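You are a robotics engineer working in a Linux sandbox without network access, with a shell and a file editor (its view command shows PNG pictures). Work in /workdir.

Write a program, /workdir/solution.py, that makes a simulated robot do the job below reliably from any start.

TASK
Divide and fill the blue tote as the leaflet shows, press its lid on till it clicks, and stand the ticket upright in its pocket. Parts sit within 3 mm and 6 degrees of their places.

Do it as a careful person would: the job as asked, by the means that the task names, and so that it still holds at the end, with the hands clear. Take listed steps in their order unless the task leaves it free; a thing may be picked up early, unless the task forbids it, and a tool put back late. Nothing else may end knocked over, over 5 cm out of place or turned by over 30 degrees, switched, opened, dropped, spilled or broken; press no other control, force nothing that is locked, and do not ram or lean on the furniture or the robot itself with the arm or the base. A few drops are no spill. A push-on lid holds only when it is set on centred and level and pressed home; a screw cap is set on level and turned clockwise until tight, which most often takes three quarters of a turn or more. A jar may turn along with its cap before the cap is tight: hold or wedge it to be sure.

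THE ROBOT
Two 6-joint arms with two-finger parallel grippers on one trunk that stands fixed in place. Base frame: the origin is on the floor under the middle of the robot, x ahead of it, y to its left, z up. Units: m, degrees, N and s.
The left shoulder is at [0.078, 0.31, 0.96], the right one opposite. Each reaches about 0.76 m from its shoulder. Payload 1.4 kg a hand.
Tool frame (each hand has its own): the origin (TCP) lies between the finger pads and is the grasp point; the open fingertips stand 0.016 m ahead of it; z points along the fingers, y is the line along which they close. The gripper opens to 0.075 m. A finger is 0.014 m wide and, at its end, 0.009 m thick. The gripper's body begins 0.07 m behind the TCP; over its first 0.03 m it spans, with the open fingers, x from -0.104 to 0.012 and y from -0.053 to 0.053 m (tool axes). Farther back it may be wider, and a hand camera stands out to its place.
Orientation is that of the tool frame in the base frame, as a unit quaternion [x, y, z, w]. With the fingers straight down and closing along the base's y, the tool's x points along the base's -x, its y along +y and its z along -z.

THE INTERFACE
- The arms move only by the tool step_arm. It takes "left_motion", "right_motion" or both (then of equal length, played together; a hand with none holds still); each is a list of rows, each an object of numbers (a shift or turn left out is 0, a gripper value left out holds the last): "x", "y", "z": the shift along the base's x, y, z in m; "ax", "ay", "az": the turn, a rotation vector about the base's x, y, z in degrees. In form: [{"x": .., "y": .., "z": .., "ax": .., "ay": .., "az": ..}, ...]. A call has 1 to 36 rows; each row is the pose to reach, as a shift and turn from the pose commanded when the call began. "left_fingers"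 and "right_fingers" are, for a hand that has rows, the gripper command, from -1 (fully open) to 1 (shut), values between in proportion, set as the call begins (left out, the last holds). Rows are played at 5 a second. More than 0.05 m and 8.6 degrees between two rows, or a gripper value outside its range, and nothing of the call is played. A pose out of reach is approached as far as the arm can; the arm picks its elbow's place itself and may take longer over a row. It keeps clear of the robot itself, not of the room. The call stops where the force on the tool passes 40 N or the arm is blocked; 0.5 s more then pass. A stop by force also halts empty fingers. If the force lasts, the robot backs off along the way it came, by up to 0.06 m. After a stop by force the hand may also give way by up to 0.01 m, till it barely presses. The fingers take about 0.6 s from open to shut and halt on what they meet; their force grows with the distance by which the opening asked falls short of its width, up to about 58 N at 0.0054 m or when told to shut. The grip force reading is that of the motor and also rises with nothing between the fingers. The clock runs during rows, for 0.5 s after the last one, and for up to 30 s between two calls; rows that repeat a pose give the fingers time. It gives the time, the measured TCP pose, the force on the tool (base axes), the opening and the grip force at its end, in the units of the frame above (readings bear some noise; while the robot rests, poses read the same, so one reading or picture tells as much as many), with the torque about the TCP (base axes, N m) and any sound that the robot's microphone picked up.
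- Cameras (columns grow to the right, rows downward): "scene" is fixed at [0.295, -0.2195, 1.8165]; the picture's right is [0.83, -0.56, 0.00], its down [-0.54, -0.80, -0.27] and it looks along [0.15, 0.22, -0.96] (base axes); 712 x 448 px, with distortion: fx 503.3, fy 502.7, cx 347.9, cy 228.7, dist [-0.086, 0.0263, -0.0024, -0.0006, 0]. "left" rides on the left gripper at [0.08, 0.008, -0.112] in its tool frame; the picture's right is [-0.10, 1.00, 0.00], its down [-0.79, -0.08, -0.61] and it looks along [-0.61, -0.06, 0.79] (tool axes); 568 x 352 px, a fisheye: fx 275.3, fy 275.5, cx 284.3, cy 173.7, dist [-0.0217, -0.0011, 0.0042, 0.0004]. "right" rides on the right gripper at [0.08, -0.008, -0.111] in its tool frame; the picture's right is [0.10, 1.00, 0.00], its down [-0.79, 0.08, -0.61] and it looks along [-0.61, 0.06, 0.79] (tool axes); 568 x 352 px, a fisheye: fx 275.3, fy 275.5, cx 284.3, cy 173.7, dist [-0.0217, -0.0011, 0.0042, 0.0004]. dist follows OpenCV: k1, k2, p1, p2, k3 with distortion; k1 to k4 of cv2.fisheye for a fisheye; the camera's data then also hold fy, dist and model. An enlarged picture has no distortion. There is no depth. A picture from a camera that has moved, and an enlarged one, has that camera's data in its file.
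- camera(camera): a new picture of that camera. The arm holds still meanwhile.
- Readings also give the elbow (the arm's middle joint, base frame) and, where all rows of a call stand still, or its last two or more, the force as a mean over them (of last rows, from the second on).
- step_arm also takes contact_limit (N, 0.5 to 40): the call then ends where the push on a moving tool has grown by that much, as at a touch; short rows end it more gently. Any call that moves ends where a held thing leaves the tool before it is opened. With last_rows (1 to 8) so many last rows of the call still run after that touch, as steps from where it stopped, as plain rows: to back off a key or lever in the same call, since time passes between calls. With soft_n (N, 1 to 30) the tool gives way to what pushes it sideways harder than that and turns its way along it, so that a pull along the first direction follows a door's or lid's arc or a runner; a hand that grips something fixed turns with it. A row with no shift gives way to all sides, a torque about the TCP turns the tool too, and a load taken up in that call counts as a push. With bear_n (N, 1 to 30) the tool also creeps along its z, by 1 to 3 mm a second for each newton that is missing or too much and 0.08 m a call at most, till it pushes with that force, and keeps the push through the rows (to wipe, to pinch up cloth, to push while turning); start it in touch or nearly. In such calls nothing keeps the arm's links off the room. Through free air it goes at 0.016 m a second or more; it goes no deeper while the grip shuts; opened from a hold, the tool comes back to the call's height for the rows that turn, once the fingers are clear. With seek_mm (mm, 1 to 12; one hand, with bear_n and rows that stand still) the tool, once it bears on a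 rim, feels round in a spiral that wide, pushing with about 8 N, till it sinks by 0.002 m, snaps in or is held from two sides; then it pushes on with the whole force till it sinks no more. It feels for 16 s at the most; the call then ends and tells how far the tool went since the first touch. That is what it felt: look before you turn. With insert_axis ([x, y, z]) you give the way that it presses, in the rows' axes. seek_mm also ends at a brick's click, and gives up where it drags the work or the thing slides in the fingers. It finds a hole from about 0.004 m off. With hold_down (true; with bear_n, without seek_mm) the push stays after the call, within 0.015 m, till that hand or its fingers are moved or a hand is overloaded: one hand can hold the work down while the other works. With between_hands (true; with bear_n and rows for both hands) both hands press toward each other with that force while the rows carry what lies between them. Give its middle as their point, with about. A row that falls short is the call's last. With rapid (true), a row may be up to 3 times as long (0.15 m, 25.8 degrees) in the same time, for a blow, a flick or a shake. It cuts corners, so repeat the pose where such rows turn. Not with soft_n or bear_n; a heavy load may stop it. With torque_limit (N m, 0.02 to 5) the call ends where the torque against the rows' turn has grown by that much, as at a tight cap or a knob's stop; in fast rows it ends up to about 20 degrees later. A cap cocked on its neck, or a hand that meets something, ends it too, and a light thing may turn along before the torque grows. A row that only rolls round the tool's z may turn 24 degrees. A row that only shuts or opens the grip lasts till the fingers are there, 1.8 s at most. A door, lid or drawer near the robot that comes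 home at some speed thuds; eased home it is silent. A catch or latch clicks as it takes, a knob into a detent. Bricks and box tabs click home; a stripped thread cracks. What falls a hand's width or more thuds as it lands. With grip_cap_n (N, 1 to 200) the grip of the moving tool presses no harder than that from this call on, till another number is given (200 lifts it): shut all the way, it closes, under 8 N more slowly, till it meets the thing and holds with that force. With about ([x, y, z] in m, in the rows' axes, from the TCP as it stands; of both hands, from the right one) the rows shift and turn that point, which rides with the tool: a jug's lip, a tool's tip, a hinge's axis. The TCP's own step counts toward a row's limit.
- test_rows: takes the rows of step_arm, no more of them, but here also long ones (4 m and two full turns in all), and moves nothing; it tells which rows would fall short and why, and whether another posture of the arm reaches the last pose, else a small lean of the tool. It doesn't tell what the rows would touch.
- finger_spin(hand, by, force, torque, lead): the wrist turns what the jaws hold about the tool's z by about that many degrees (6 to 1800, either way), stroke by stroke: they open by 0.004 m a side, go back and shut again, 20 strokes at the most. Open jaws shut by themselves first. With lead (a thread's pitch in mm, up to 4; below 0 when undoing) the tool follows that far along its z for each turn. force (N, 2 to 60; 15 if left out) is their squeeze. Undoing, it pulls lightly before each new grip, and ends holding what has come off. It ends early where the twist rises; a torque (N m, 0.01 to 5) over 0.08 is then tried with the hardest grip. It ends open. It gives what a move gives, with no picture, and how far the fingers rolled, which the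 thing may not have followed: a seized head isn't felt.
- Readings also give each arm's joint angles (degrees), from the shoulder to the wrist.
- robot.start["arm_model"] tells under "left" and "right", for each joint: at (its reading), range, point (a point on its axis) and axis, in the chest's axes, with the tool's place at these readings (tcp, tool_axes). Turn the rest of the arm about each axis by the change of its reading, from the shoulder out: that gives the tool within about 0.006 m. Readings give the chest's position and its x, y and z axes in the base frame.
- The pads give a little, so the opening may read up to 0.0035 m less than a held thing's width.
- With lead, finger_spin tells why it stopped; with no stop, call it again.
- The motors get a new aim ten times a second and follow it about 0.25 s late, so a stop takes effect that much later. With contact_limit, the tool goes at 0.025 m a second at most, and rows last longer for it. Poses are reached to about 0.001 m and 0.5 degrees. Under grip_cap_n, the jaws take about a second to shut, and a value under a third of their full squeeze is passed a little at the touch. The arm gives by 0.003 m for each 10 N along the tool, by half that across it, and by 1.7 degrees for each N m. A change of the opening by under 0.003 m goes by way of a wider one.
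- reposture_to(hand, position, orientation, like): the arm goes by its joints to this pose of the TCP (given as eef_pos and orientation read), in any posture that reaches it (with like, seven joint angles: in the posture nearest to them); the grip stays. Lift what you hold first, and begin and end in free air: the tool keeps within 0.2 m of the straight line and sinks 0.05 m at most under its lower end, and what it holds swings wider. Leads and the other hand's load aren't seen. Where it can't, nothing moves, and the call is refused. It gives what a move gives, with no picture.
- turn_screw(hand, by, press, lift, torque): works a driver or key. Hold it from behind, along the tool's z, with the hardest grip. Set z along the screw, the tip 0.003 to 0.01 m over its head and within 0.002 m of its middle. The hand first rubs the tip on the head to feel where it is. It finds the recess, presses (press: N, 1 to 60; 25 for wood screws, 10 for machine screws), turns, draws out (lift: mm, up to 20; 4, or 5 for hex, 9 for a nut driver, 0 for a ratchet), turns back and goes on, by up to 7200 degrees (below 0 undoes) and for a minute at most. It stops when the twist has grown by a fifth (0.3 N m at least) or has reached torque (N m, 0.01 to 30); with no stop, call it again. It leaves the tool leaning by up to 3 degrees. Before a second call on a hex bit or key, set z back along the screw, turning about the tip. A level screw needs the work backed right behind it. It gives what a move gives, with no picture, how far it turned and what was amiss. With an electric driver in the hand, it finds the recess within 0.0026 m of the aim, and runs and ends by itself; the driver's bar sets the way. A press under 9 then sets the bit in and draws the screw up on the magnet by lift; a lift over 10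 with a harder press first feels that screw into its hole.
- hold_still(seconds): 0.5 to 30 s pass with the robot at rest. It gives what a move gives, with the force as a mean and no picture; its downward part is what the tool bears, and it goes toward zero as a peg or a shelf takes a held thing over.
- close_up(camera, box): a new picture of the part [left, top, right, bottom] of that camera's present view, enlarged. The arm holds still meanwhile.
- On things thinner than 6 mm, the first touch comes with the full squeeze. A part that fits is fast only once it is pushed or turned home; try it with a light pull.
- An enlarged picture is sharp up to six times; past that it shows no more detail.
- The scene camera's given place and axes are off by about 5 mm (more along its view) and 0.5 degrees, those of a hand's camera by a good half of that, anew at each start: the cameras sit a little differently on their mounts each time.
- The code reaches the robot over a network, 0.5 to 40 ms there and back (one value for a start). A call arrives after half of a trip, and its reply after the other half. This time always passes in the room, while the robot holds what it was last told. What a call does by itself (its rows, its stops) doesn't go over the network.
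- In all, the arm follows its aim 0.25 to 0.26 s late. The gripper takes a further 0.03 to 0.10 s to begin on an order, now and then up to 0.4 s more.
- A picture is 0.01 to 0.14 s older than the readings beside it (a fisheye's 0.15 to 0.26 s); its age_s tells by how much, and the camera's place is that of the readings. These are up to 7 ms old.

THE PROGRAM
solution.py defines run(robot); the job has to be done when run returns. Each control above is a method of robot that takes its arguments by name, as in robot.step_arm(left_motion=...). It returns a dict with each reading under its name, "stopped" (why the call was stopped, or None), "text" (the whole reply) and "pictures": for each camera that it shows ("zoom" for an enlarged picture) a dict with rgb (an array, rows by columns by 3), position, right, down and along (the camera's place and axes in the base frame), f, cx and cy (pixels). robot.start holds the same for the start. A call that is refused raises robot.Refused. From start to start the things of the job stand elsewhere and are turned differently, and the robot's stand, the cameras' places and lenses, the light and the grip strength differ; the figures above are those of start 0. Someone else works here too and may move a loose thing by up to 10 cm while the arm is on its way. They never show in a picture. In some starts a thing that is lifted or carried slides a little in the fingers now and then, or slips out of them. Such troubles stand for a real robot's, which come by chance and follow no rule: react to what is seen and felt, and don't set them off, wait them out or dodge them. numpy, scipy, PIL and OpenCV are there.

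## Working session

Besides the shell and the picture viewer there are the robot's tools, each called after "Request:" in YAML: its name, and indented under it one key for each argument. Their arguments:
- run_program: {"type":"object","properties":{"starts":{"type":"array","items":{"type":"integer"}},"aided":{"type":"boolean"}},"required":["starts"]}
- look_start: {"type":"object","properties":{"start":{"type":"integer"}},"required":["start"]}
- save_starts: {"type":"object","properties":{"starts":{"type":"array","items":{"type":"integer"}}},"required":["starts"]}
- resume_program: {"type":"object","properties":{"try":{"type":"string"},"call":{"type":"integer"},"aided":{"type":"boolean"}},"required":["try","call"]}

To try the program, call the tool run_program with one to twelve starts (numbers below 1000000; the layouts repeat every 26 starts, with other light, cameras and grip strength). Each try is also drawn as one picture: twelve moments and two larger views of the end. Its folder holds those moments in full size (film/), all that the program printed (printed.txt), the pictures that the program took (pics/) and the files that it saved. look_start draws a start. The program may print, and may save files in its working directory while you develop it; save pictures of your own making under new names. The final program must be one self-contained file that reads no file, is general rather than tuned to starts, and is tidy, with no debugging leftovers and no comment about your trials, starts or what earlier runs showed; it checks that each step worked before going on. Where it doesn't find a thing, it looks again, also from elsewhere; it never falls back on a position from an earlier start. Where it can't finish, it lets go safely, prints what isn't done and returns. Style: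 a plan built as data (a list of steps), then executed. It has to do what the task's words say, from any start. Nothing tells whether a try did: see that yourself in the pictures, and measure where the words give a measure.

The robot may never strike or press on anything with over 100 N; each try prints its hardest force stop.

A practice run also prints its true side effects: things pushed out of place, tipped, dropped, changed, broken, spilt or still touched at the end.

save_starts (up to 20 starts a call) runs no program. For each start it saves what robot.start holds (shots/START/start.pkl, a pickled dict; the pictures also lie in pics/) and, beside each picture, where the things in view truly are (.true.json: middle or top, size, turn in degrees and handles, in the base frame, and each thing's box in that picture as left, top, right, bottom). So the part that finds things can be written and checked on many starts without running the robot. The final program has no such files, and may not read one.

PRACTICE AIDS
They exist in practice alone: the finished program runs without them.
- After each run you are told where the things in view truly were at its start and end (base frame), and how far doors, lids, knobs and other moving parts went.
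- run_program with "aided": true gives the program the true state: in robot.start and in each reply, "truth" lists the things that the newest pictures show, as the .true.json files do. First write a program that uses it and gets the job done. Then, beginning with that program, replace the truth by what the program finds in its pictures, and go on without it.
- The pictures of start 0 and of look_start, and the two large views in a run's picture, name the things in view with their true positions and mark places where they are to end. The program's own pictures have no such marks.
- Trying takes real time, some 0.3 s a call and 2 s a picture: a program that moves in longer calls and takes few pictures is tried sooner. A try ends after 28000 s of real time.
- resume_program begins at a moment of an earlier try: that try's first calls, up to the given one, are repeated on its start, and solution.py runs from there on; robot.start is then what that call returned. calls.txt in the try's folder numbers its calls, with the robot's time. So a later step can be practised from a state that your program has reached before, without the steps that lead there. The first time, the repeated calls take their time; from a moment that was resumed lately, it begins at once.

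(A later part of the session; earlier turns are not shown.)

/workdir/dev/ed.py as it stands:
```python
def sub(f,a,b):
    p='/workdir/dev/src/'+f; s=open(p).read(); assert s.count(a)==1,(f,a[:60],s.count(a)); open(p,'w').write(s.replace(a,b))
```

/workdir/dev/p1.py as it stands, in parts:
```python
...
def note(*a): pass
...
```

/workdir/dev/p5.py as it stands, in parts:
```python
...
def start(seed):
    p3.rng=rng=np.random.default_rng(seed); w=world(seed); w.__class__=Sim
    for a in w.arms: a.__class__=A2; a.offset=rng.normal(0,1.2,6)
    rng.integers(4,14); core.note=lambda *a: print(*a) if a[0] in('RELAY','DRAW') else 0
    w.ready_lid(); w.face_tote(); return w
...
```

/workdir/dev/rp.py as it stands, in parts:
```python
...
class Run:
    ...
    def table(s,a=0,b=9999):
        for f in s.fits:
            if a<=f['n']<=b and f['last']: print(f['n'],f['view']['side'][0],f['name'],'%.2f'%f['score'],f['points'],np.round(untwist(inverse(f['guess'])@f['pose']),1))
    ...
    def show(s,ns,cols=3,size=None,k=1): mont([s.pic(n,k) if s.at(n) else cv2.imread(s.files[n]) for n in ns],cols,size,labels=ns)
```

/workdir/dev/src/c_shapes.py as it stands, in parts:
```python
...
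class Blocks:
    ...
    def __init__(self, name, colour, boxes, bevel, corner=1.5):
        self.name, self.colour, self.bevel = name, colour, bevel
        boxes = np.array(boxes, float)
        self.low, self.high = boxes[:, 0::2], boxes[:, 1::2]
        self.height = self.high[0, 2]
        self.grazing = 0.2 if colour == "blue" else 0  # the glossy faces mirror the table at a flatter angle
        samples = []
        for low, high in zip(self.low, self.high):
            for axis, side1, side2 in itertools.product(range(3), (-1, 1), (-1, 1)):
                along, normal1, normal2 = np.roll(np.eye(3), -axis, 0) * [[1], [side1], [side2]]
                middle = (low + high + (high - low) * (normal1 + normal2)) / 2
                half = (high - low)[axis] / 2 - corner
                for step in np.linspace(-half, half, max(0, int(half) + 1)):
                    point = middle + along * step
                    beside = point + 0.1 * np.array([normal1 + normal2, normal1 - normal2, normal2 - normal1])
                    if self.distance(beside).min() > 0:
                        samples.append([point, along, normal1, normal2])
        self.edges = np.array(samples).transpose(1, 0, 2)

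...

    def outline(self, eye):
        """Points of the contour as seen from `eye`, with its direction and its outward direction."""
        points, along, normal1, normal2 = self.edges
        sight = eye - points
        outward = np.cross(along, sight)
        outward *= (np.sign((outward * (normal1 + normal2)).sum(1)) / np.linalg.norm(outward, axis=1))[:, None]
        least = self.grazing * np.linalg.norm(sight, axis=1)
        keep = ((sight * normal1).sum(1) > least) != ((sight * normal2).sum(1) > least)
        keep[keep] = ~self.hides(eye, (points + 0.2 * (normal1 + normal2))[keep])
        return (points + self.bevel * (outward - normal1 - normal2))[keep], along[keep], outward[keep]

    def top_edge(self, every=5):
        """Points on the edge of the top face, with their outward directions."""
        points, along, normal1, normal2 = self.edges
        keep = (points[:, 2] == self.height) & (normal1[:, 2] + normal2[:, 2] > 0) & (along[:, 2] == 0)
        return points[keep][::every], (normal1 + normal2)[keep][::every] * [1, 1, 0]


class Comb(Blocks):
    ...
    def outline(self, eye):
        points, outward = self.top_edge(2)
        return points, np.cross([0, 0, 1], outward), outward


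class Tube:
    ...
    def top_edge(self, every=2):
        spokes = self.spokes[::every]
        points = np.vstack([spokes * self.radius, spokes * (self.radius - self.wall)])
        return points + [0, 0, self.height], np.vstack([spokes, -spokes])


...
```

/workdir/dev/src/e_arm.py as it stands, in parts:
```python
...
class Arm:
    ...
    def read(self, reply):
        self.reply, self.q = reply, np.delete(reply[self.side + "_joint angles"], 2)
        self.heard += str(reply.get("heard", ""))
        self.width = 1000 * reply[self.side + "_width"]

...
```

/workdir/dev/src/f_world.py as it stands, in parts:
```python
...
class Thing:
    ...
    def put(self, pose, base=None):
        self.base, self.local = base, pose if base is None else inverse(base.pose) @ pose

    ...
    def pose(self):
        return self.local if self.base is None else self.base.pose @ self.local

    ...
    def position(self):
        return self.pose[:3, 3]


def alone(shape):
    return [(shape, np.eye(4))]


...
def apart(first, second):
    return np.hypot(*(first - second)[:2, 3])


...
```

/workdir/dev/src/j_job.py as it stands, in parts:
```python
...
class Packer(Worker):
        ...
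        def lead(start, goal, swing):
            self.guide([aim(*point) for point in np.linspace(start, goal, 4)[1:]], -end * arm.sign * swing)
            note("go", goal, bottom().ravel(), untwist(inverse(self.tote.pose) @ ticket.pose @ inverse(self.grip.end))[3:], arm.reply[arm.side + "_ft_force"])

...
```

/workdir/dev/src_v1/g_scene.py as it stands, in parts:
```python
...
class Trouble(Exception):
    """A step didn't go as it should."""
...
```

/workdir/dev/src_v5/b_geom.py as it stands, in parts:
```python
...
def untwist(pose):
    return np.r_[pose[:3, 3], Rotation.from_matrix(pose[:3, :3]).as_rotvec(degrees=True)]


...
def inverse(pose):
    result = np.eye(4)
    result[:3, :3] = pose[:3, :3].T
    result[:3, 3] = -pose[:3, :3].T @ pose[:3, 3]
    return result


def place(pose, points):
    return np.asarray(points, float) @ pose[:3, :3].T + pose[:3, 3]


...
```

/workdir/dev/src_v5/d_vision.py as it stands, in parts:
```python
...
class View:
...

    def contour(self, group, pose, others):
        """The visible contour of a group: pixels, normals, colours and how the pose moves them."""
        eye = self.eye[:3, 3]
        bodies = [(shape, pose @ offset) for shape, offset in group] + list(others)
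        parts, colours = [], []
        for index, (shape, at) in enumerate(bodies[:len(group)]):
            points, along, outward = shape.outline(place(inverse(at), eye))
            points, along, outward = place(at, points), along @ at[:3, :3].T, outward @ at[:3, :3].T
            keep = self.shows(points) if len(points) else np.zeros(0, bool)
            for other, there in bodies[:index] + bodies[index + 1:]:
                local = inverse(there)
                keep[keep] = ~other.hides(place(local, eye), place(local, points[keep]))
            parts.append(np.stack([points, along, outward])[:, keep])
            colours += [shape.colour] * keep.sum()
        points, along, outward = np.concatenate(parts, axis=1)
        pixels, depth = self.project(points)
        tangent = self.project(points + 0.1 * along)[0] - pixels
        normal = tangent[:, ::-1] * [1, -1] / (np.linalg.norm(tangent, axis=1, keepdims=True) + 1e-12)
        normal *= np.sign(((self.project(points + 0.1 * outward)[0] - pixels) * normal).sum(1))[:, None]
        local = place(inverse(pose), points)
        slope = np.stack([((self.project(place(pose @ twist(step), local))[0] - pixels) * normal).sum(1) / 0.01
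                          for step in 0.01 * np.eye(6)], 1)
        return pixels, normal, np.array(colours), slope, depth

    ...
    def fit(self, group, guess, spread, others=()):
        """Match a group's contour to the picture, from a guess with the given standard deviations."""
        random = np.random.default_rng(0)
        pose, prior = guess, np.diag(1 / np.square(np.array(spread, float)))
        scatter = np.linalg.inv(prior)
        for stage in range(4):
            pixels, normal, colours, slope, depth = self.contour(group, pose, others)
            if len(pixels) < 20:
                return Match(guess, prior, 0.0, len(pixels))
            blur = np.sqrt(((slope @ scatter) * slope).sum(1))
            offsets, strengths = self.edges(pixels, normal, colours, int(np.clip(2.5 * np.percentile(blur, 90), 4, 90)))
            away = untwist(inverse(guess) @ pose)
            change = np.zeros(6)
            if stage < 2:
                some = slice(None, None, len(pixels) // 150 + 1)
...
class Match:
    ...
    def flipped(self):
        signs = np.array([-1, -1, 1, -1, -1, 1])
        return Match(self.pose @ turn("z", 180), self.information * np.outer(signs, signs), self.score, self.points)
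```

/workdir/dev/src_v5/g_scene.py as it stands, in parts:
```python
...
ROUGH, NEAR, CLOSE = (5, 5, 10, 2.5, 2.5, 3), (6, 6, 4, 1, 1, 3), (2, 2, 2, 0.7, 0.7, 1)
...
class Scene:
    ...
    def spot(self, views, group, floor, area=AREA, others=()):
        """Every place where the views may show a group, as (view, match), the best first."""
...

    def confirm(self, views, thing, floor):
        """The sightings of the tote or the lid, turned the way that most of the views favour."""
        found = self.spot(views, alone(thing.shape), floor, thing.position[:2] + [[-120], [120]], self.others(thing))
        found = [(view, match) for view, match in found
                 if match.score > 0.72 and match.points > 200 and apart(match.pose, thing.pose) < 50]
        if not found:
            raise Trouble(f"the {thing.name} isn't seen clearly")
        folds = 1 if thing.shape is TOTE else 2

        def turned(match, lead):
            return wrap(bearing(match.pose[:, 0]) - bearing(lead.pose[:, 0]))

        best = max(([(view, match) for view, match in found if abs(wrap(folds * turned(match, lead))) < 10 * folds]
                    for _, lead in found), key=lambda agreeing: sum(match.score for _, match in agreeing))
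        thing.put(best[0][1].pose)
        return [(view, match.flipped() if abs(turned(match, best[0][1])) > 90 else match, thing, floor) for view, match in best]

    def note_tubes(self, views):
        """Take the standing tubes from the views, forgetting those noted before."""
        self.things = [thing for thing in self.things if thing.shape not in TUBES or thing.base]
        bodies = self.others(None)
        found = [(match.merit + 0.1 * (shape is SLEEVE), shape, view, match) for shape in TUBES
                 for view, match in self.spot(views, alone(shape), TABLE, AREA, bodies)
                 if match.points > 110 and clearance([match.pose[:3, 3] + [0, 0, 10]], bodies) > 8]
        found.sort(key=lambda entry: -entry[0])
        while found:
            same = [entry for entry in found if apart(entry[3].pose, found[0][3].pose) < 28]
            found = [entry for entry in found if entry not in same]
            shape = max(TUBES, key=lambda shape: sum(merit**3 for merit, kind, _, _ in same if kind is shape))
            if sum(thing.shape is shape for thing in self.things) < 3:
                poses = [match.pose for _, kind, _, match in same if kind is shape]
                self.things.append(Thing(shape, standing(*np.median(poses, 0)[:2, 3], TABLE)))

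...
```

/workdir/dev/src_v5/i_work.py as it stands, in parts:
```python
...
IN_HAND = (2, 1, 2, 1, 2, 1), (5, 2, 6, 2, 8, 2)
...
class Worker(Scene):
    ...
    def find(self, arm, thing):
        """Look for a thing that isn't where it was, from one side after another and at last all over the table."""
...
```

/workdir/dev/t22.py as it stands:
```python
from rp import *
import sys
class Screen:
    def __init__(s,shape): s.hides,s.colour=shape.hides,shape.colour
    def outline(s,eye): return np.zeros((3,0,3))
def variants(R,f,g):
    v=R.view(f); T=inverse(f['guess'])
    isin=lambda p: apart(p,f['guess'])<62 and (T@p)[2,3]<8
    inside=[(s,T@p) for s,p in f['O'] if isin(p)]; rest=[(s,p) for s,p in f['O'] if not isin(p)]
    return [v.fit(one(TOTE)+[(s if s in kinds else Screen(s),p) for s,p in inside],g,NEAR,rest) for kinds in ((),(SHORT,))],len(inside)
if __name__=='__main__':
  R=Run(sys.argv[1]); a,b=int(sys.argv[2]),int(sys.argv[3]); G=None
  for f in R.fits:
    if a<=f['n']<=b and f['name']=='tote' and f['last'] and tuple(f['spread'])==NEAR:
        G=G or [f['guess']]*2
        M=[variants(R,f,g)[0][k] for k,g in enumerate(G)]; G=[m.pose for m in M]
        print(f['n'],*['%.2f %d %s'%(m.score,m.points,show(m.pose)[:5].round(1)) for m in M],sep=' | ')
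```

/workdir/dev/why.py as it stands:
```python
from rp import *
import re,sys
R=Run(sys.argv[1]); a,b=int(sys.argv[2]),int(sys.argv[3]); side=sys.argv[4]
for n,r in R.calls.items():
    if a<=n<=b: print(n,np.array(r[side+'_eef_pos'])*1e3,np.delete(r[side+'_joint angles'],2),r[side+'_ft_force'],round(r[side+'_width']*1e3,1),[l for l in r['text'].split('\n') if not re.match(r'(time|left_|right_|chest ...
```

View /tmp/m.png

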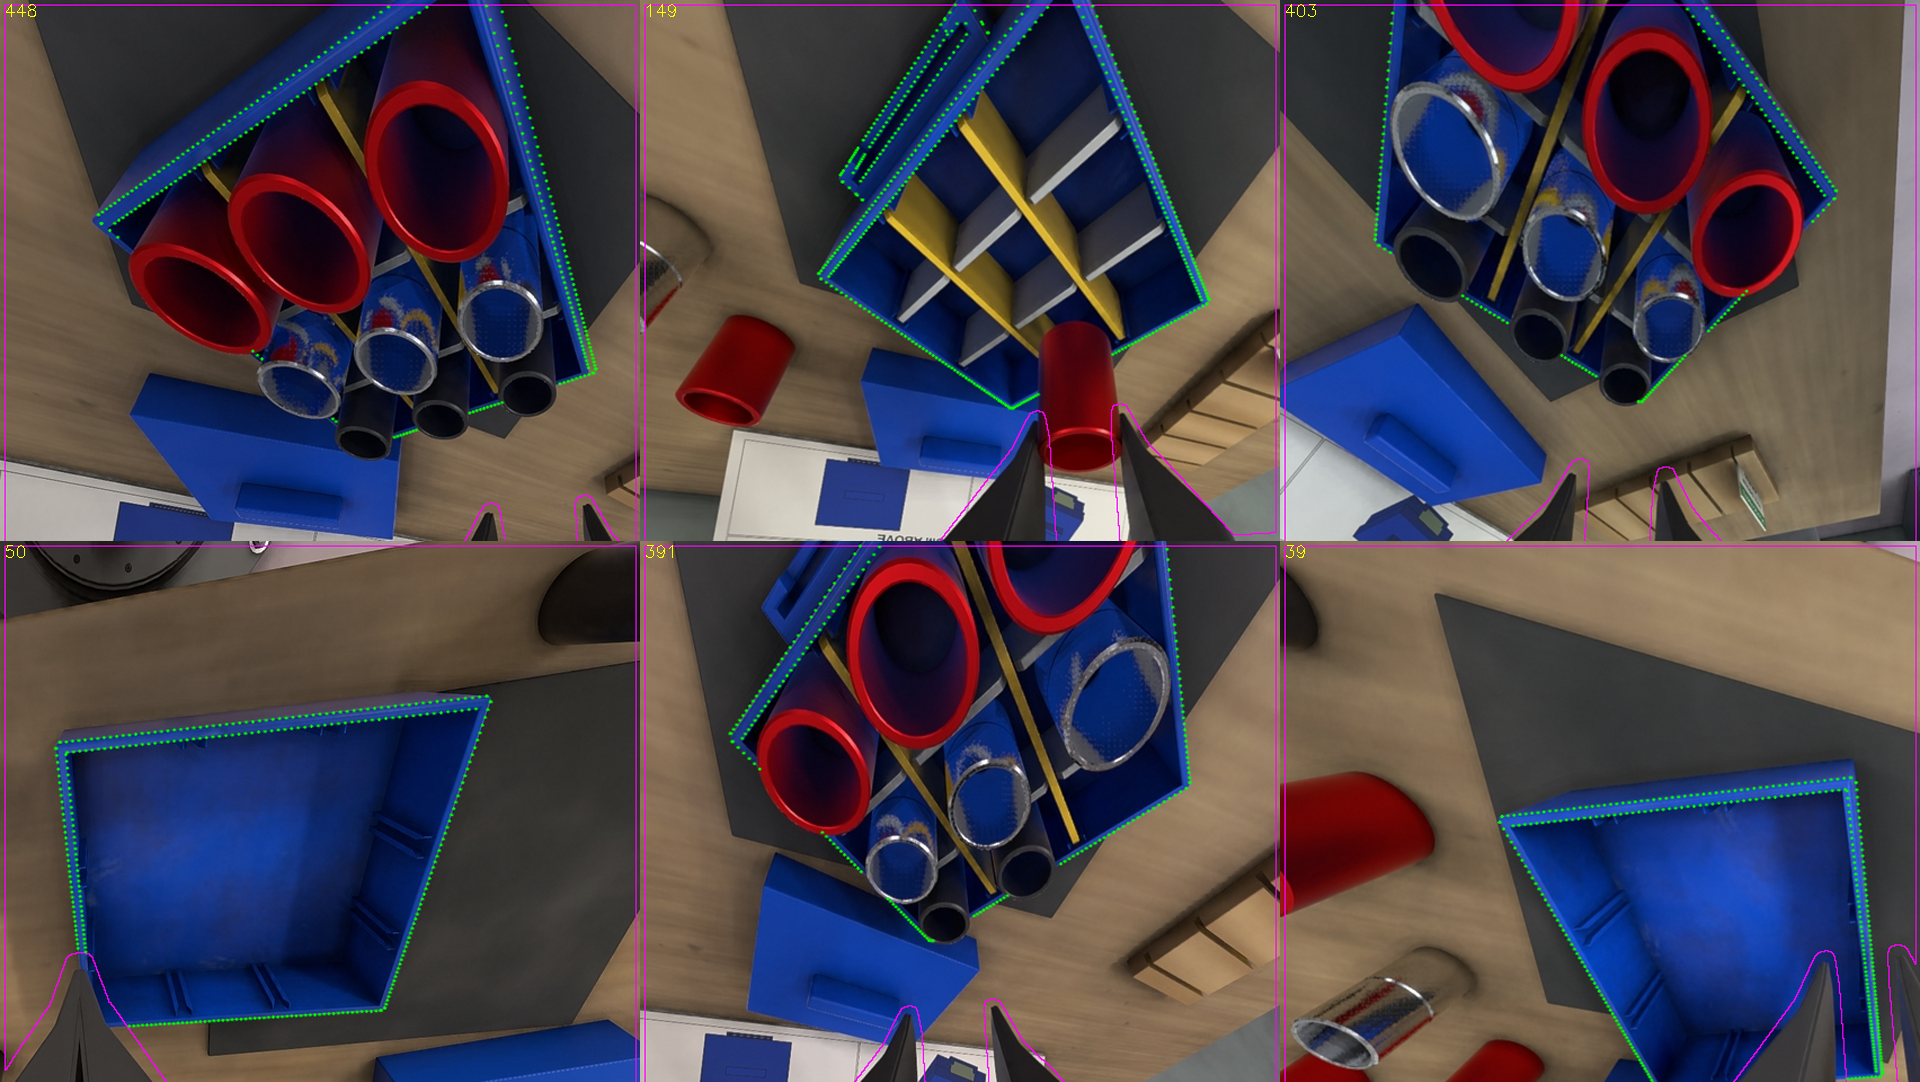

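```bash
cd /workdir/dev; python3 - <<'E'
from ed import sub
sub('c_shapes.py','''        self.grazing = 0.2 if colour == "blue" else 0  # the glossy faces mirror the table at a flatter angle
''','')
sub('c_shapes.py','''    def outline(self, eye):
        """Points of the contour as seen from `eye`, with its direction and its outward direction."""''','''    def outline(self, eye, grazing):
        """Points of the contour as seen from `eye`, with its direction and its outward direction.

        A face doesn't count where the sine of the angle at which it is seen is under `grazing`.
        """''')
sub('c_shapes.py','self.grazing * np','grazing * np')
sub('c_shapes.py','''    def outline(self, eye):
        points, outward = self.top_edge(2)''','''    def outline(self, eye, grazing):
        points, outward = self.top_edge(2)''')
sub('c_shapes.py','''    def outline(self, eye):
        rim,''','''    def outline(self, eye, grazing):
        rim,''')
sub('d_vision.py','def contour(self, group, pose, others):','def contour(self, group, pose, others, grazing=0):')
sub('d_vision.py','shape.outline(place(inverse(at), eye))','shape.outline(place(inverse(at), eye), grazing)')
sub('d_vision.py','''        """Match a group's contour to the picture, from a guess with the given standard deviations."""
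''','''        """Match a group to the picture; a blue wall seen at a flat angle may mirror the table and not show."""
        matches = [self.match(group, guess, spread, others, grazing) for grazing in ((0, 0.2) if group[0][0].colour == "blue" else (0,))]
        return max(matches, key=lambda match: match.merit - 0.02 * np.square(untwist(inverse(guess) @ match.pose) / spread).sum())

    def match(self, group, guess, spread, others, grazing):
        """Lay a group's contour on the picture's edges, from a guess with the given standard deviations."""
''')
sub('d_vision.py','self.contour(group, pose, others)','self.contour(group, pose, others, grazing)')
s=open('src/g_scene.py').read()
a=s.index('    def confirm('); b=s.index('    def note_tubes')
s=s[:a]+'''    def confirm(self, views, thing, floor):
        """The sightings of the tote or the lid, one for a view, turned the way that the views favour."""
        group, others = alone(thing.shape), self.others(thing)
        found = self.spot(views, group, floor, thing.position[:2] + [[-120], [120]], others)
        found = {view: match for view, match in found[::-1]
                 if match.score > 0.72 and match.points > 200 and apart(match.pose, thing.pose) < 50}
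        if not found:
            raise Trouble(f"the {thing.name} isn't seen clearly")

        def agreeing(lead):
            cosines = {view: match.pose[:3, 0] @ lead.pose[:3, 0] for view, match in found.items()}
            return [(view, match if cosines[view] > 0 else match.flipped()) for view, match in found.items() if abs(cosines[view]) > 0.98]

        best = max(map(agreeing, found.values()), key=lambda pairs: sum(match.merit for _, match in pairs))
        votes = [view.fit(group, match.pose, CLOSE, others).score - view.fit(group, match.flipped().pose, CLOSE, others).score
                 for view, match in best]
        note("VOTES", thing.name, np.array(votes) * 100)
        best = [(view, match.flipped() if sum(votes) < 0 else match, thing, floor) for view, match in best]
        thing.put(best[0][1].pose)
        return best

'''+s[b:]
open('src/g_scene.py','w').write(s)
E
cat > t27.py <<'E'
from rp import *
import sys
R=Run('032_start117'); g=None
for f in R.fits:
    if 274<=f['n']<=341 and f['name']=='tote' and f['last'] and tuple(f['spread'])==NEAR:
        g=f['guess'] if g is None else g; T=inverse(f['guess']); O=[(s,g@T@p) if apart(p,f['guess'])<62 and (T@p)[2,3]<8 else (s,p) for s,p in f['O']]
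        m=R.view(f).fit(f['G'],g,NEAR,O); g=m.pose; print(f['n'],'%.2f %d'%(m.score,m.points),show(m.pose).round(1))
E
python3 t27.py; sed -i 's/^    def outline(s,eye)/    def outline(s,eye,g)/' t22.py; cat a6.py | head -30
```

```text
274 0.68 503 [286.8 -21.9 744.4  -0.2  -2.  109.8]
283 0.92 226 [291.2 -21.9 745.2  -0.8  -2.3 110. ]
285 0.87 254 [290.4 -22.2 745.2  -0.9  -2.4 109.9]
287 0.89 267 [290.5 -22.3 745.1  -0.9  -2.4 109.9]
289 0.90 258 [290.5 -22.4 744.9  -0.9  -2.4 109.9]
291 0.90 263 [290.6 -21.9 745.4  -1.   -2.4 110. ]
293 0.91 262 [291.  -22.4 745.3  -1.   -2.4 109.9]
295 0.88 256 [290.9 -22.6 745.1  -0.9  -2.4 109.9]
297 0.91 260 [290.3 -22.3 744.9  -0.9  -2.3 110. ]
311 0.89 276 [291.  -22.5 745.8  -1.   -2.2 109.8]
313 0.85 252 [290.3 -22.  745.   -0.8  -2.4 109.7]
315 0.85 274 [289.7 -22.8 744.7  -0.9  -2.3 109.7]
317 0.84 274 [290.4 -22.3 745.1  -1.   -2.4 109.7]
319 0.86 278 [290.5 -22.2 745.5  -1.1  -2.4 109.7]
321 0.85 273 [290.  -22.6 744.9  -1.   -2.3 109.8]
323 0.85 274 [290.1 -23.  744.7  -1.   -2.3 109.7]
325 0.85 274 [290.2 -22.3 745.1  -1.1  -2.4 109.7]
327 0.86 277 [290.5 -22.9 744.7  -1.1  -2.3 109.7]
330 0.87 259 [290.6 -22.4 745.2  -0.9  -2.3 109.7]
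332 0.86 279 [290.2 -22.6 744.8  -1.   -2.4 109.7]
334 0.84 275 [290.3 -22.1 745.4  -1.1  -2.4 109.8]
336 0.86 279 [290.1 -21.8 745.5  -1.1  -2.4 109.8]
341 0.83 197 [290.  -22.3 745.1  -0.7  -2.2 109.6]
from dv import *
JOINT_LOW[2]=35
class A(Arm):
    def __init__(s,sign): s.sign=sign; s.offset=np.zeros(6); s.side='left' if sign>0 else 'right'
arm=A(1)
for L in range(26):
    T=layout(L); tk=T['batch ticket'][0]; P=standing(tk['centre'][0]*1e3,tk['centre'][1]*1e3,746,tk['yaw'])@shift(y=76); rad=arm.radial(P[:,3]); rel=wrap(bearing(P[:,1])-rad)
    row=[]
    for ang in (0,10,20):
        need=[]
        for shape,y in ((LONG,-38),(LONG,0),(SHORT,38),(SHORT,76)):
            for d in range(0,200,4):
                R=shift(*-d*turn('z',rad)[:3,0])@P@turn('z',np.sign(rel)*ang)@shift(y=y)
                if max(min(arm.margin(R@h.pose),arm.margin(shift(z=28)@R@h.pose)) for h in holds(shape) if 180-tilt_of(h.pose)<31)>3: break
            need.append(d)
        row.append(need)
    near=min((RACK.distance(place(inverse(P@shift(y=-60)),[np.array(t['centre'])*1e3-[0,0,20]]))[0],n[:8]) for n in T if 'tube' in n or 'sleeve' in n or 'ferrule' in n for t in T[n])
    print('%2d r=%d rel %3d'%(L,np.hypot(*(P[:2,3]-[60,300])),rel),row,'%d'%near[0])
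```

```bash
cd /workdir/dev; awk -F'[# ]' '$2>=165 && $2<=262' ../runs/032_start106/notes.txt | grep -v miss | cut -c1-150; python3 - <<'E'
from rp import *
R=Run('032_start106'); ns=[n for n in R.files if 178<=n<=262]; print(ns); R.show([178,182,185,193,203,207,212,230],4,480)
E
```

```text
#168 hover red sleeve [-4.5  1.8 -9.2 -0.9  0.   0.2]
#170 hover red sleeve [-2.5  1.8 -1.5 -0.4 -0.6 -0. ]
#172 hover red sleeve [ 0.2 -0.2  0.1 -0.2  0.  -0.1]
#173 down [-1.1 -0.4  0.5 -0.2  0.1 -0.1]
#174 width 34.6
#175 trouble the left arm stopped: stopped in row 9 (left hand): the held thing left the tool; the commanded pose is now the measured one
#176 DROP red sleeve [ 308.1 -218.6  826.3] [-194.   206.3   81.7]
#178 FOUND red sleeve [ 295.5 -209.5  758. ] [-12.6   9.1  18. ] 90 [(0.68, 167)]
#178 TAKE red sleeve right 22 3.7
#181 hover red sleeve [-7.6  2.5 -3.6  0.3  0.   0.2]
#183 hover red sleeve [-4.3 -0.6  0.1  0.2 -0.3  0.4]
#185 hover red sleeve [-2.3 -1.6 -0.2  0.1 -0.6  0.1]
#187 hover red sleeve [-0.4 -0.5 -1.1  0.  -0.   0.2]
#188 down [-0.8  1.5  1.  -0.1 -0.   0.1]
#189 width 35.4
#190 trouble the right arm stopped: stopped in row 9 (right hand): the held thing left the tool; the commanded pose is now the measured one
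#191 DROP red sleeve [ 593.9 -244.8  820.3] [-376.7  -15.1   77.1]
#193 FOUND red sleeve [ 591.2 -251.3  740. ] [-2.7 -6.5  0. ] 0 [(0.74, 166)]
#193 TAKE red sleeve right 22 3.7
#195 hover red sleeve [-9.2  4.2 -2.8 -0.4 -0.1 -0.1]
#197 hover red sleeve [ 0.9  0.3  6.2 -0.1  0.3 -0.3]
#198 down [-3.5  0.1 -6.  -0.  -0.3 -0.1]
#199 width 34.5
#200 trouble the right arm stopped: stopped in row 9 (right hand): the held thing left the tool; the commanded pose is now the measured one
#201 DROP red sleeve [ 579.  -253.5  814.7] [-375.5    2.1   71.4]
#203 FOUND red sleeve [ 580.5 -223.9  758. ] [ 1.5 29.7 18. ] 90 [(0.67, 167)]
#203 TAKE red sleeve right 52 8.5
#205 hover red sleeve [ -4.3   6.5 -10.3  -0.7   0.5  -0.2]
#207 hover red sleeve [-2.3  1.3 -0.5 -0.5  0.3 -0.4]
#209 hover red sleeve [ 1.   0.9  1.2 -0.4 -1.5 -0.1]
#210 down [ 1.7 -0.7  2.4  0.6 -0.1  0.7]
#211 width 35.6
#215 hover tote [ 0.1 -1.2  1.4 -0.1 -0.  -1.1]
#217 hover tote [-0.4 -0.2 -0.   1.2 -0.2 -0.4]
#218 lower 44.0 [ 0.4  0.6 42.7  0.5  0.2 -0.1] [1.4, -0.1, 0.8]
#219 lower 39.53326800099776 [ 0.8 -0.3 38.4  0.4  0.1 -0.1] [1.3, -1.1, 2.0]
#220 lower 33.775420853709285 [ 0.1  1.1 32.1  0.6  0.2 -0.2] [0.5, 0.3, 1.8]
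#221 lower 28.126489969097292 [ 2.3  0.1 27.6  0.2 -0.1 -0.1] [1.6, -0.8, 1.8]
#222 lower 17.868664752157382 [ 2.3  0.  17.2  0.2 -0.1 -0.1] [1.0, -0.9, 0.5]
#223 lower 8.803713804656809 [ 2.1  0.3  8.3  0.3 -0.  -0.1] [1.3, 0.0, 1.1]
#224 lower 2.692910404990516 [ 1.8  0.1  1.3  0.3  0.1 -0.1] [-0.2, -0.3, 1.1]
#225 lower -0.5466117570967981 [ 2.1  0.3 -1.5  0.3 -0.  -0.1] [-0.7, -1.4, 2.2]
#228 PLACED red sleeve (True, True) [-44.4  32.2   3.6] [-0.1 -2.8 -0.4 -0.   0.2 -0. ]
#228 TAKE red sleeve right 45 9.2
#230 hover red sleeve [-5.5  3.3 -6.4  0.5 -0.6 -0.9]
#232 hover red sleeve [ 2.8  2.5  4.1 -0.2  0.1  0.2]
#234 hover red sleeve [-3.8 -3.2 -3.8  0.4 -0.2 -0.5]
#236 hover red sleeve [-2.1 -0.4 -1.   0.4  0.  -0.3]
#237 down [ 3.8  3.1  4.3 -0.4 -0.   0.5]
#238 width 34.6
#241 hover tote [-266.7  -29.9   46.1  -27.2  -69.3  -32.9]
#243 hover tote [-262.9  -22.2   61.7  -26.7  -69.2  -32.5]
#245 hover tote [-258.7  -13.2   76.5  -26.3  -69.3  -32.3]
#247 hover tote [-225.4   -7.3   68.7  -20.3  -66.2  -34.3]
#249 hover tote [-217.1   -3.9   70.5  -18.9  -64.7  -34.6]
#251 hover tote [-180.4   -1.2   61.9  -13.   -61.2  -33.9]
#253 hover tote [-181.     2.1   65.6  -13.1  -60.7  -33.6]
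#255 hover tote [-141.     7.4   53.2   -7.   -53.5  -32.1]
#255 trouble the hand doesn't come to rest over the tote
#258 hover tote [-140.4   16.7   54.4   -5.5  -52.8  -32.5]
#260 hover tote [-140.3   17.7   61.4   -5.8  -52.8  -32.1]
#262 hover tote [-114.1   26.1   54.5   -1.7  -44.8  -29.7]
[178, 181, 183, 185, 187, 193, 195, 197, 203, 205, 207, 209, 215, 217, 228, 230, 232, 234, 236, 241, 243, 245, 247, 249, 251, 253, 255, 258, 260, 262]Traceback (most recent call last):
  File "<stdin>", line 2, in <module>
  File "/workdir/dev/rp.py", line 26, in show
    def show(s,ns,cols=3,size=None,k=1): mont([s.pic(n,k) if s.at(n) else cv2.imread(s.files[n]) for n in ns],cols,size,labels=ns)
                                                                                     ~~~~~~~^^^
KeyError: 182
```

```bash
cd /workdir/dev; python3 - <<'E'
from rp import *
import re
for d in sorted(glob.glob('/workdir/runs/02[79]_*')+glob.glob('/workdir/runs/03[02]_*')):
    f,c=pickle.load(open(d+'/log.pkl','rb'))
    for i,(n,r) in enumerate(c):
        if r['stopped'] and 'left the tool' in r['stopped']:
            s='left' if '(left' in r['stopped'] else 'right'; p=c[i-1][1]
            print(d[-12:],n,r['stopped'][8:22],'dt %.1f'%(r['time']-p['time']),'z %.0f -> %.0f'%(p[s+'_eef_pos'][2]*1e3,r[s+'_eef_pos'][2]*1e3),'w %.1f -> %.1f'%(p[s+'_width']*1e3,r[s+'_width']*1e3),'g',p[s+'_grip_force'],r[s+'_grip_force'],r.get('heard'))
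R=Run('032_start106')
for n in (173,174,175,176,198,199,200,211,212,213): 
    if n in R.calls: r=R.calls[n]; print(n,r['time'],[(round(r[s+'_eef_pos'][2]*1e3),r[s+'_width'],r[s+'_grip_force']) for s in ('left','right')])
E
```

```text
/027_start29 134 in row 9 (righ dt 3.0 z 804 -> 886 w 34.1 -> 0.0 g 50.7 38.6 None
/029_start52 230 in row 9 (left dt 3.0 z 798 -> 883 w 34.0 -> 0.0 g 57.4 43.9 thud
/029_start61 304 in row 7 (left dt 1.9 z 876 -> 917 w 28.9 -> 0.0 g 49.6 38.3 None
/029_start75 120 in row 7 (left dt 2.0 z 848 -> 876 w 1.4 -> 0.0 g 54.1 41.6 None
/030_start29 127 in row 9 (righ dt 2.6 z 801 -> 885 w 34.9 -> 15.8 g 15.0 0.1 None
/030_start29 162 in row 9 (righ dt 3.3 z 804 -> 887 w 35.3 -> 16.5 g 14.0 0.1 None
032_start106 175 in row 9 (left dt 3.1 z 800 -> 886 w 34.6 -> 16.7 g 14.4 0.0 None
032_start106 190 in row 9 (righ dt 3.2 z 810 -> 892 w 35.4 -> 17.7 g 14.8 0.2 None
032_start106 200 in row 9 (righ dt 3.0 z 818 -> 896 w 34.5 -> 13.9 g 15.2 0.1 None
032_start111 264 in row 9 (left dt 3.1 z 808 -> 888 w 29.6 -> 11.5 g 16.8 0.0 None
173 361.4 [(804, 0.0586, 0.1), (1007, 0.0441, 0.1)]
174 364.9 [(800, 0.0346, 14.4), (1007, 0.0441, 0.1)]
175 368.0 [(886, 0.0167, 0.0), (1007, 0.0441, 0.1)]
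176 369.9 [(887, 0.0, 14.5), (1007, 0.0441, 0.1)]
198 417.5 [(996, 0.0, 14.7), (822, 0.0576, 0.1)]
199 421.9 [(996, 0.0, 14.9), (818, 0.0345, 15.2)]
200 424.9 [(996, 0.0, 14.8), (896, 0.0139, 0.1)]
211 447.3 [(996, 0.0, 14.6), (756, 0.0356, 10.7)]
212 449.6 [(996, 0.0, 15.2), (838, 0.0356, 10.5)]
213 454.4 [(996, 0.0, 14.4), (930, 0.0356, 10.2)]
```

```bash
cd /workdir/dev; python3 why.py 032_start106 236 246 right;  awk -F'[# ]' '$2>=262 && $2<=330' ../runs/032_start106/notes.txt | grep -v miss | cut -c1-150 | head -40; python3 - <<'E'
from rp import *
R=Run('032_start106'); R.table(236,246)
for f in R.fits:
    if f['n'] in (236,241): print(f['n'],f['name'],show(f['guess']),show(f['pose']),f['pose'][:3,2])
R.show([178,193,203,207,215,228,236,241],4,480)
E
```

```text
237 [ 598.8 -204.6  766.7] [  1.2  75.1  37.4  63.5  45.7 -90. ] [-6.5, -0.9, 1.7] 57.6 []
238 [ 599.2 -202.8  764.2] [  1.2  76.2  35.7  64.2  45.9 -90. ] [8.3, -0.2, 1.0] 34.6 []
239 [ 588.3 -206.6  848.6] [  1.1  66.9  34.9  74.5  45.9 -90.1] [8.0, -0.2, -1.0] 34.6 []
240 [ 558.6 -119.7  896.5] [ 15.4  59.4  35.1  76.5  61.3 -83.5] [8.0, 2.4, -1.2] 34.6 ['right hand out of reach, approached as far as the arm can: row 7 (row 7: joint 4 at its end (1 is at the shoulder); short by 0.026 m and 7.0 degrees)']
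242 [ 552.  -120.4  916.8] [ 15.5  55.9  37.1  77.5  61.3 -83.4] [0.6, 1.1, -1.8] 34.6 ['right hand out of reach, approached as far as the arm can: row 1 (row 1: joint 4 at its end (1 is at the shoulder); short by 0.02 m and 0.0 degrees)']
244 [ 543.  -123.7  931.8] [ 15.4  52.9  39.3  78.4  61.3 -83.4] [3.9, 2.4, -2.5] 34.6 ['right hand out of reach, approached as far as the arm can: row 3 (row 3: joint 4 at its end (1 is at the shoulder); short by 0.028 m and 6.0 degrees)']
246 [ 513.6 -101.9  925.8] [ 20.3  51.1  42.8  79.5  66.  -79.6] [7.2, 2.1, -1.0] 34.6 ['right hand out of reach, approached as far as the arm can: row 2 (row 2: joint 4 at its end (1 is at the shoulder); short by 0.028 m and 6.0 degrees)']
#262 hover tote [-114.1   26.1   54.5   -1.7  -44.8  -29.7]
#264 hover tote [-92.8  27.   52.3  -0.  -35.5 -25.7]
#266 hover tote [-81.3  29.7  48.9   1.6 -29.9 -22.5]
#268 hover tote [-60.1  27.8  43.8   3.1 -21.2 -17. ]
#270 hover tote [-8.1 20.3  3.   3.1  0.7 -1.8]
#272 hover tote [-2.1  2.7  1.3  0.4  0.7 -0.5]
#273 lower 44.0 [-0.  -1.5 43.4 -0.2  0.4 -0.4] [0.9, 1.3, 0.2]
#274 lower 39.24073642719513 [-0.8 -1.7 39.1 -0.4  0.3 -0.4] [0.2, 7.0, 0.5]
#275 lower 33.18305508689141 [-0.7 -1.5 37.6 -0.4  0.5 -0.3] [0.3, -0.1, 1.9]
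#276 lower 25.350672958805536 [-1.1 -1.5 36.5 -0.5  0.9 -0.1] [1.1, 1.0, 1.9]
#277 lower 11.560900995852126 [-3.6 -1.9 35.2 -0.5  1.9  0.1] [0.0, -0.3, 2.6]
#280 hover tote [  2.7   3.6 -18.9   0.3  -1.8  -0.4]
#282 hover tote [ 0.7 -1.9  0.7 -0.4  0.4  0.2]
#284 hover tote [-0.1 -0.9  0.4 -0.4 -0.3  0.5]
#285 lower 44.0 [-0.7  1.4 39.8  0.6  0.3  0.3] [-0.4, -7.0, -0.4]
#286 lower 40.686973197574346 [ 0.7 -0.  38.7  0.4  0.2  0.3] [-0.7, -6.9, -0.5]
#287 lower 34.81655936806487 [ 0.2  0.4 35.6  0.7  0.4  0.3] [-0.1, -6.6, 1.0]
#288 lower 27.780024189877167 [ 0.2  0.  35.   0.5  0.7  0.4] [-0.4, -1.9, 2.6]
#289 lower 14.596239423714678 [-0.5 -0.7 34.6  0.3  1.2  0.7] [0.1, 0.6, 4.4]
#292 hover tote [ 10.5   4.3 -18.1   0.2  -2.   -0.3]
#294 hover tote [-2.8 -3.1 -0.2 -0.4 -0.8 -0.7]
#296 hover tote [-1.   0.7 -1.1  0.6 -0.1 -0. ]
#298 hover tote [ 0.4 -1.5 -3.2 -1.4 -0.4 -0.4]
#300 hover tote [-0.1  3.  -2.3  0.6 -0.1 -0.6]
#302 hover tote [-2.   1.7  0.8  0.3  0.6 -0.1]
#304 hover tote [-0.1 -0.6 -1.2 -0.5 -0.1  0.4]
#305 lower 44.0 [ 1.6 -3.2 44.6 -0.6 -0.1  0.3] [-0.9, -6.6, -0.3]
#306 lower 38.76278899783502 [ 1.7 -3.5 41.8 -0.8 -0.1  0.2] [0.6, 1.1, 1.5]
#307 lower 31.6246146734376 [ 1.8 -0.3 34.3 -0.4  0.1  0.3] [0.7, 2.9, -0.2]
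#308 lower 25.120969554425436 [ 2.  -0.6 34.1 -0.5  0.   0.3] [0.3, -0.1, 0.3]
#309 lower 12.272622073040703 [ 1.6 -0.8 33.  -0.6  0.4  0.5] [-0.1, 0.2, 2.8]
#310 lower -1.0 [ 1.6 -0.8 33.  -0.6  0.4  0.5] [-0.4, 0.0, 4.0]
#311 lower -7.0 [ 1.6 -0.8 33.  -0.6  0.4  0.5] [-0.7, 0.2, 2.9]
#312 lower -10.5 [ 1.4 -0.9 33.2 -0.6  0.5  0.5] [-0.1, 0.2, 3.3]
#315 hover tote [  7.7   2.3 -16.4  -0.3  -0.4  -0. ]
#317 hover tote [-5.4  3.  -0.9  0.6  0.  -0.9]
#319 hover tote [-1.8  0.1  0.   0.4 -0.2 -0.8]
#321 hover tote [ 0.3 -2.8  0.7 -0.1 -0.4  0.2]
#323 hover tote [ 0.8  2.5 -0.6  1.  -0.   0.3]
#325 hover tote [-0.3 -0.5 -0.4  0.3  0.  -0.3]
236 r red sleeve 0.57 163 [-0.7  2.9 -0.1 -0.  -0.  -0. ]
241 r red sleeve 0.81 110 [-2.3  0.7 -1.   0.9  1.9  0. ]
241 r tote 0.93 284 [-3.5  0.7  2.9  1.2  0.   0.2]
243 r red sleeve 0.86 107 [-0.4  0.6 -0.4  0.6  0.3  0. ]
243 r tote 0.90 334 [ 1.4 -0.1  1.5 -0.3  0.1  0. ]
245 r red sleeve 0.85 110 [ 0.1  0.4  0.   0.4 -0.   0. ]
245 r tote 0.96 369 [ 0.3  0.9 -1.8  0.1 -0.  -0.1]
236 red sleeve [ 586.72 -164.51  754.11 -126.8    -1.11  -90.98] [ 583.87 -164.42  753.44 -127.22   -0.3   -90.28] [-0. -1. -0.]
241 red sleeve [538.49 -84.71 868.8   -5.06 -74.66 104.66] [537.86 -84.48 866.32  -3.87 -72.84 104.06] [ 0.16 -0.94  0.29]
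241 tote [368.82  56.48 744.6   -0.31  -0.09 124.47] [370.21  53.17 747.47   0.84  -0.08 124.71] [0.01 0.01 1.  ]
```

View /tmp/m.png

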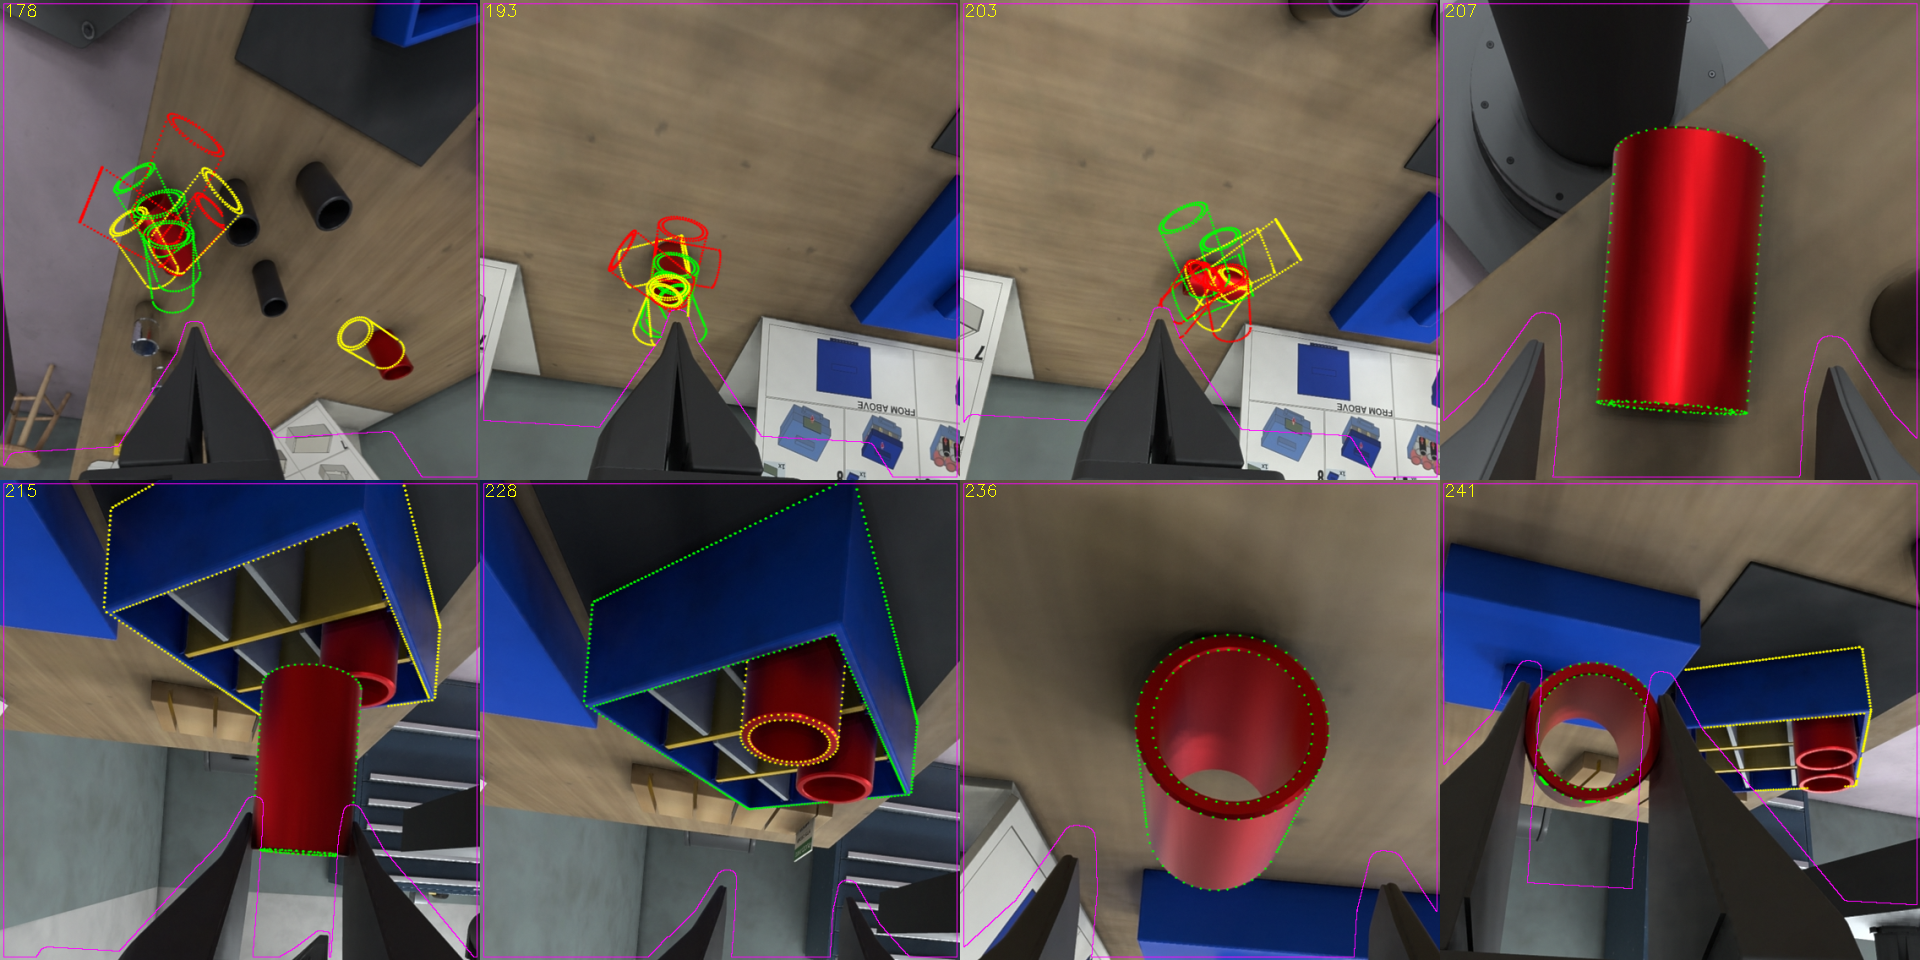

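```bash
cd /workdir/dev; python3 - <<'E'
from rp import *
import collections
st=pickle.load(open('/workdir/shots/1/start.pkl','rb')); print([j['range'] for j in st['arm_model']['left']['joints']] if 'joints' in st['arm_model']['left'] else st['arm_model']['left'])
S=collections.defaultdict(list)
for d in sorted(glob.glob('/workdir/runs/029_*')+glob.glob('/workdir/runs/03[02]_*')):
    F,c=pickle.load(open(d+'/log.pkl','rb'))
    for f in F:
        sp=sorted(f['spread'])
        if sp in (sorted(IN_HAND[0]),sorted(IN_HAND[1])) and f['score']>.4:
            e=untwist(inverse(f['guess'])@f['pose']); nm=f['group'][0][0]; S[nm].append(e)
            if np.abs(e[:3]).max()>3.5 or np.abs(e[3:]).max()>4 and not(d.endswith('106')): print(d[-12:],f['view']['n'],nm,'%.2f'%f['score'],e.round(1))
for k,v in S.items(): print(k,len(v),np.std(v,0).round(1))
E
```

```text
Traceback (most recent call last):
  File "<stdin>", line 3, in <module>
KeyError: 'arm_model'
```

```bash
cd /workdir/dev; grep -n "range" k0.py r*.py a*.py | head -5; python3 - <<'E'
from rp import *
import collections
for p in ('006_start2.pkl','/workdir/runs/003_start0/log.pkl'):
    try:
        x=pickle.load(open(p,'rb')); s=repr(x)[:3000000]; i=s.find("'range'")
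        import re; print(re.findall(r"'range': (\[[^\]]*\]|None)",s)[:14])
    except Exception as e: print(e)
S=collections.defaultdict(list)
for d in sorted(glob.glob('/workdir/runs/029_*')+glob.glob('/workdir/runs/03[02]_*')):
    F,c=pickle.load(open(d+'/log.pkl','rb'))
    for f in F:
        sp=sorted(f['spread'])
        if sp in (sorted(IN_HAND[0]),sorted(IN_HAND[1])) and f['score']>.4:
            e=untwist(inverse(f['guess'])@f['pose']); nm=f['group'][0][0]; S[nm].append(e)
            if (np.abs(e[:3]).max()>3.5 or np.abs(e[3:]).max()>4) and not(d.endswith('106')): print(d[-12:],f['view']['n'],nm,'%.2f'%f['score'],e.round(1))
for k,v in S.items(): print(k,len(v),np.std(v,0).round(1))
E
```

```text
r6.py:10:    T=[-L]+[s+d for s in range(-76,77,38) for d in (-sw,sw)]+[L]
r6.py:17:for it in range(2):
r7.py:2:for s in range(26):
a2.py:17:for it in range(4):
a5.py:6:for L in range(26):
[]
[Errno 2] No such file or directory: '/workdir/runs/003_start0/log.pkl'
/029_start55 507 lid 0.92 [  0.3  -9.5   0.6 -11.   -0.3   0.3]
/030_start29 379 lid 0.88 [-0.7  1.4 -9.6  2.  -0.  -0.3]
032_start108 380 black tube 0.45 [-13.1   0.2   1.9   0.3   9.3  -0. ]
lid 111 [0.6 0.9 1.  1.1 0.1 0.1]
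long divider 149 [0.4 0.3 0.1 0.1 0.1 0.1]
short divider 196 [0.2 0.2 0.1 0.1 0.2 0.1]
red sleeve 292 [0.4 0.4 0.7 0.3 0.5 0. ]
chrome ferrule 174 [0.6 0.4 0.6 0.2 0.6 0. ]
black tube 178 [1.1 0.5 0.5 0.2 0.8 0. ]
ticket 168 [0.2 0.3 0.3 0.3 0.2 0.3]
```

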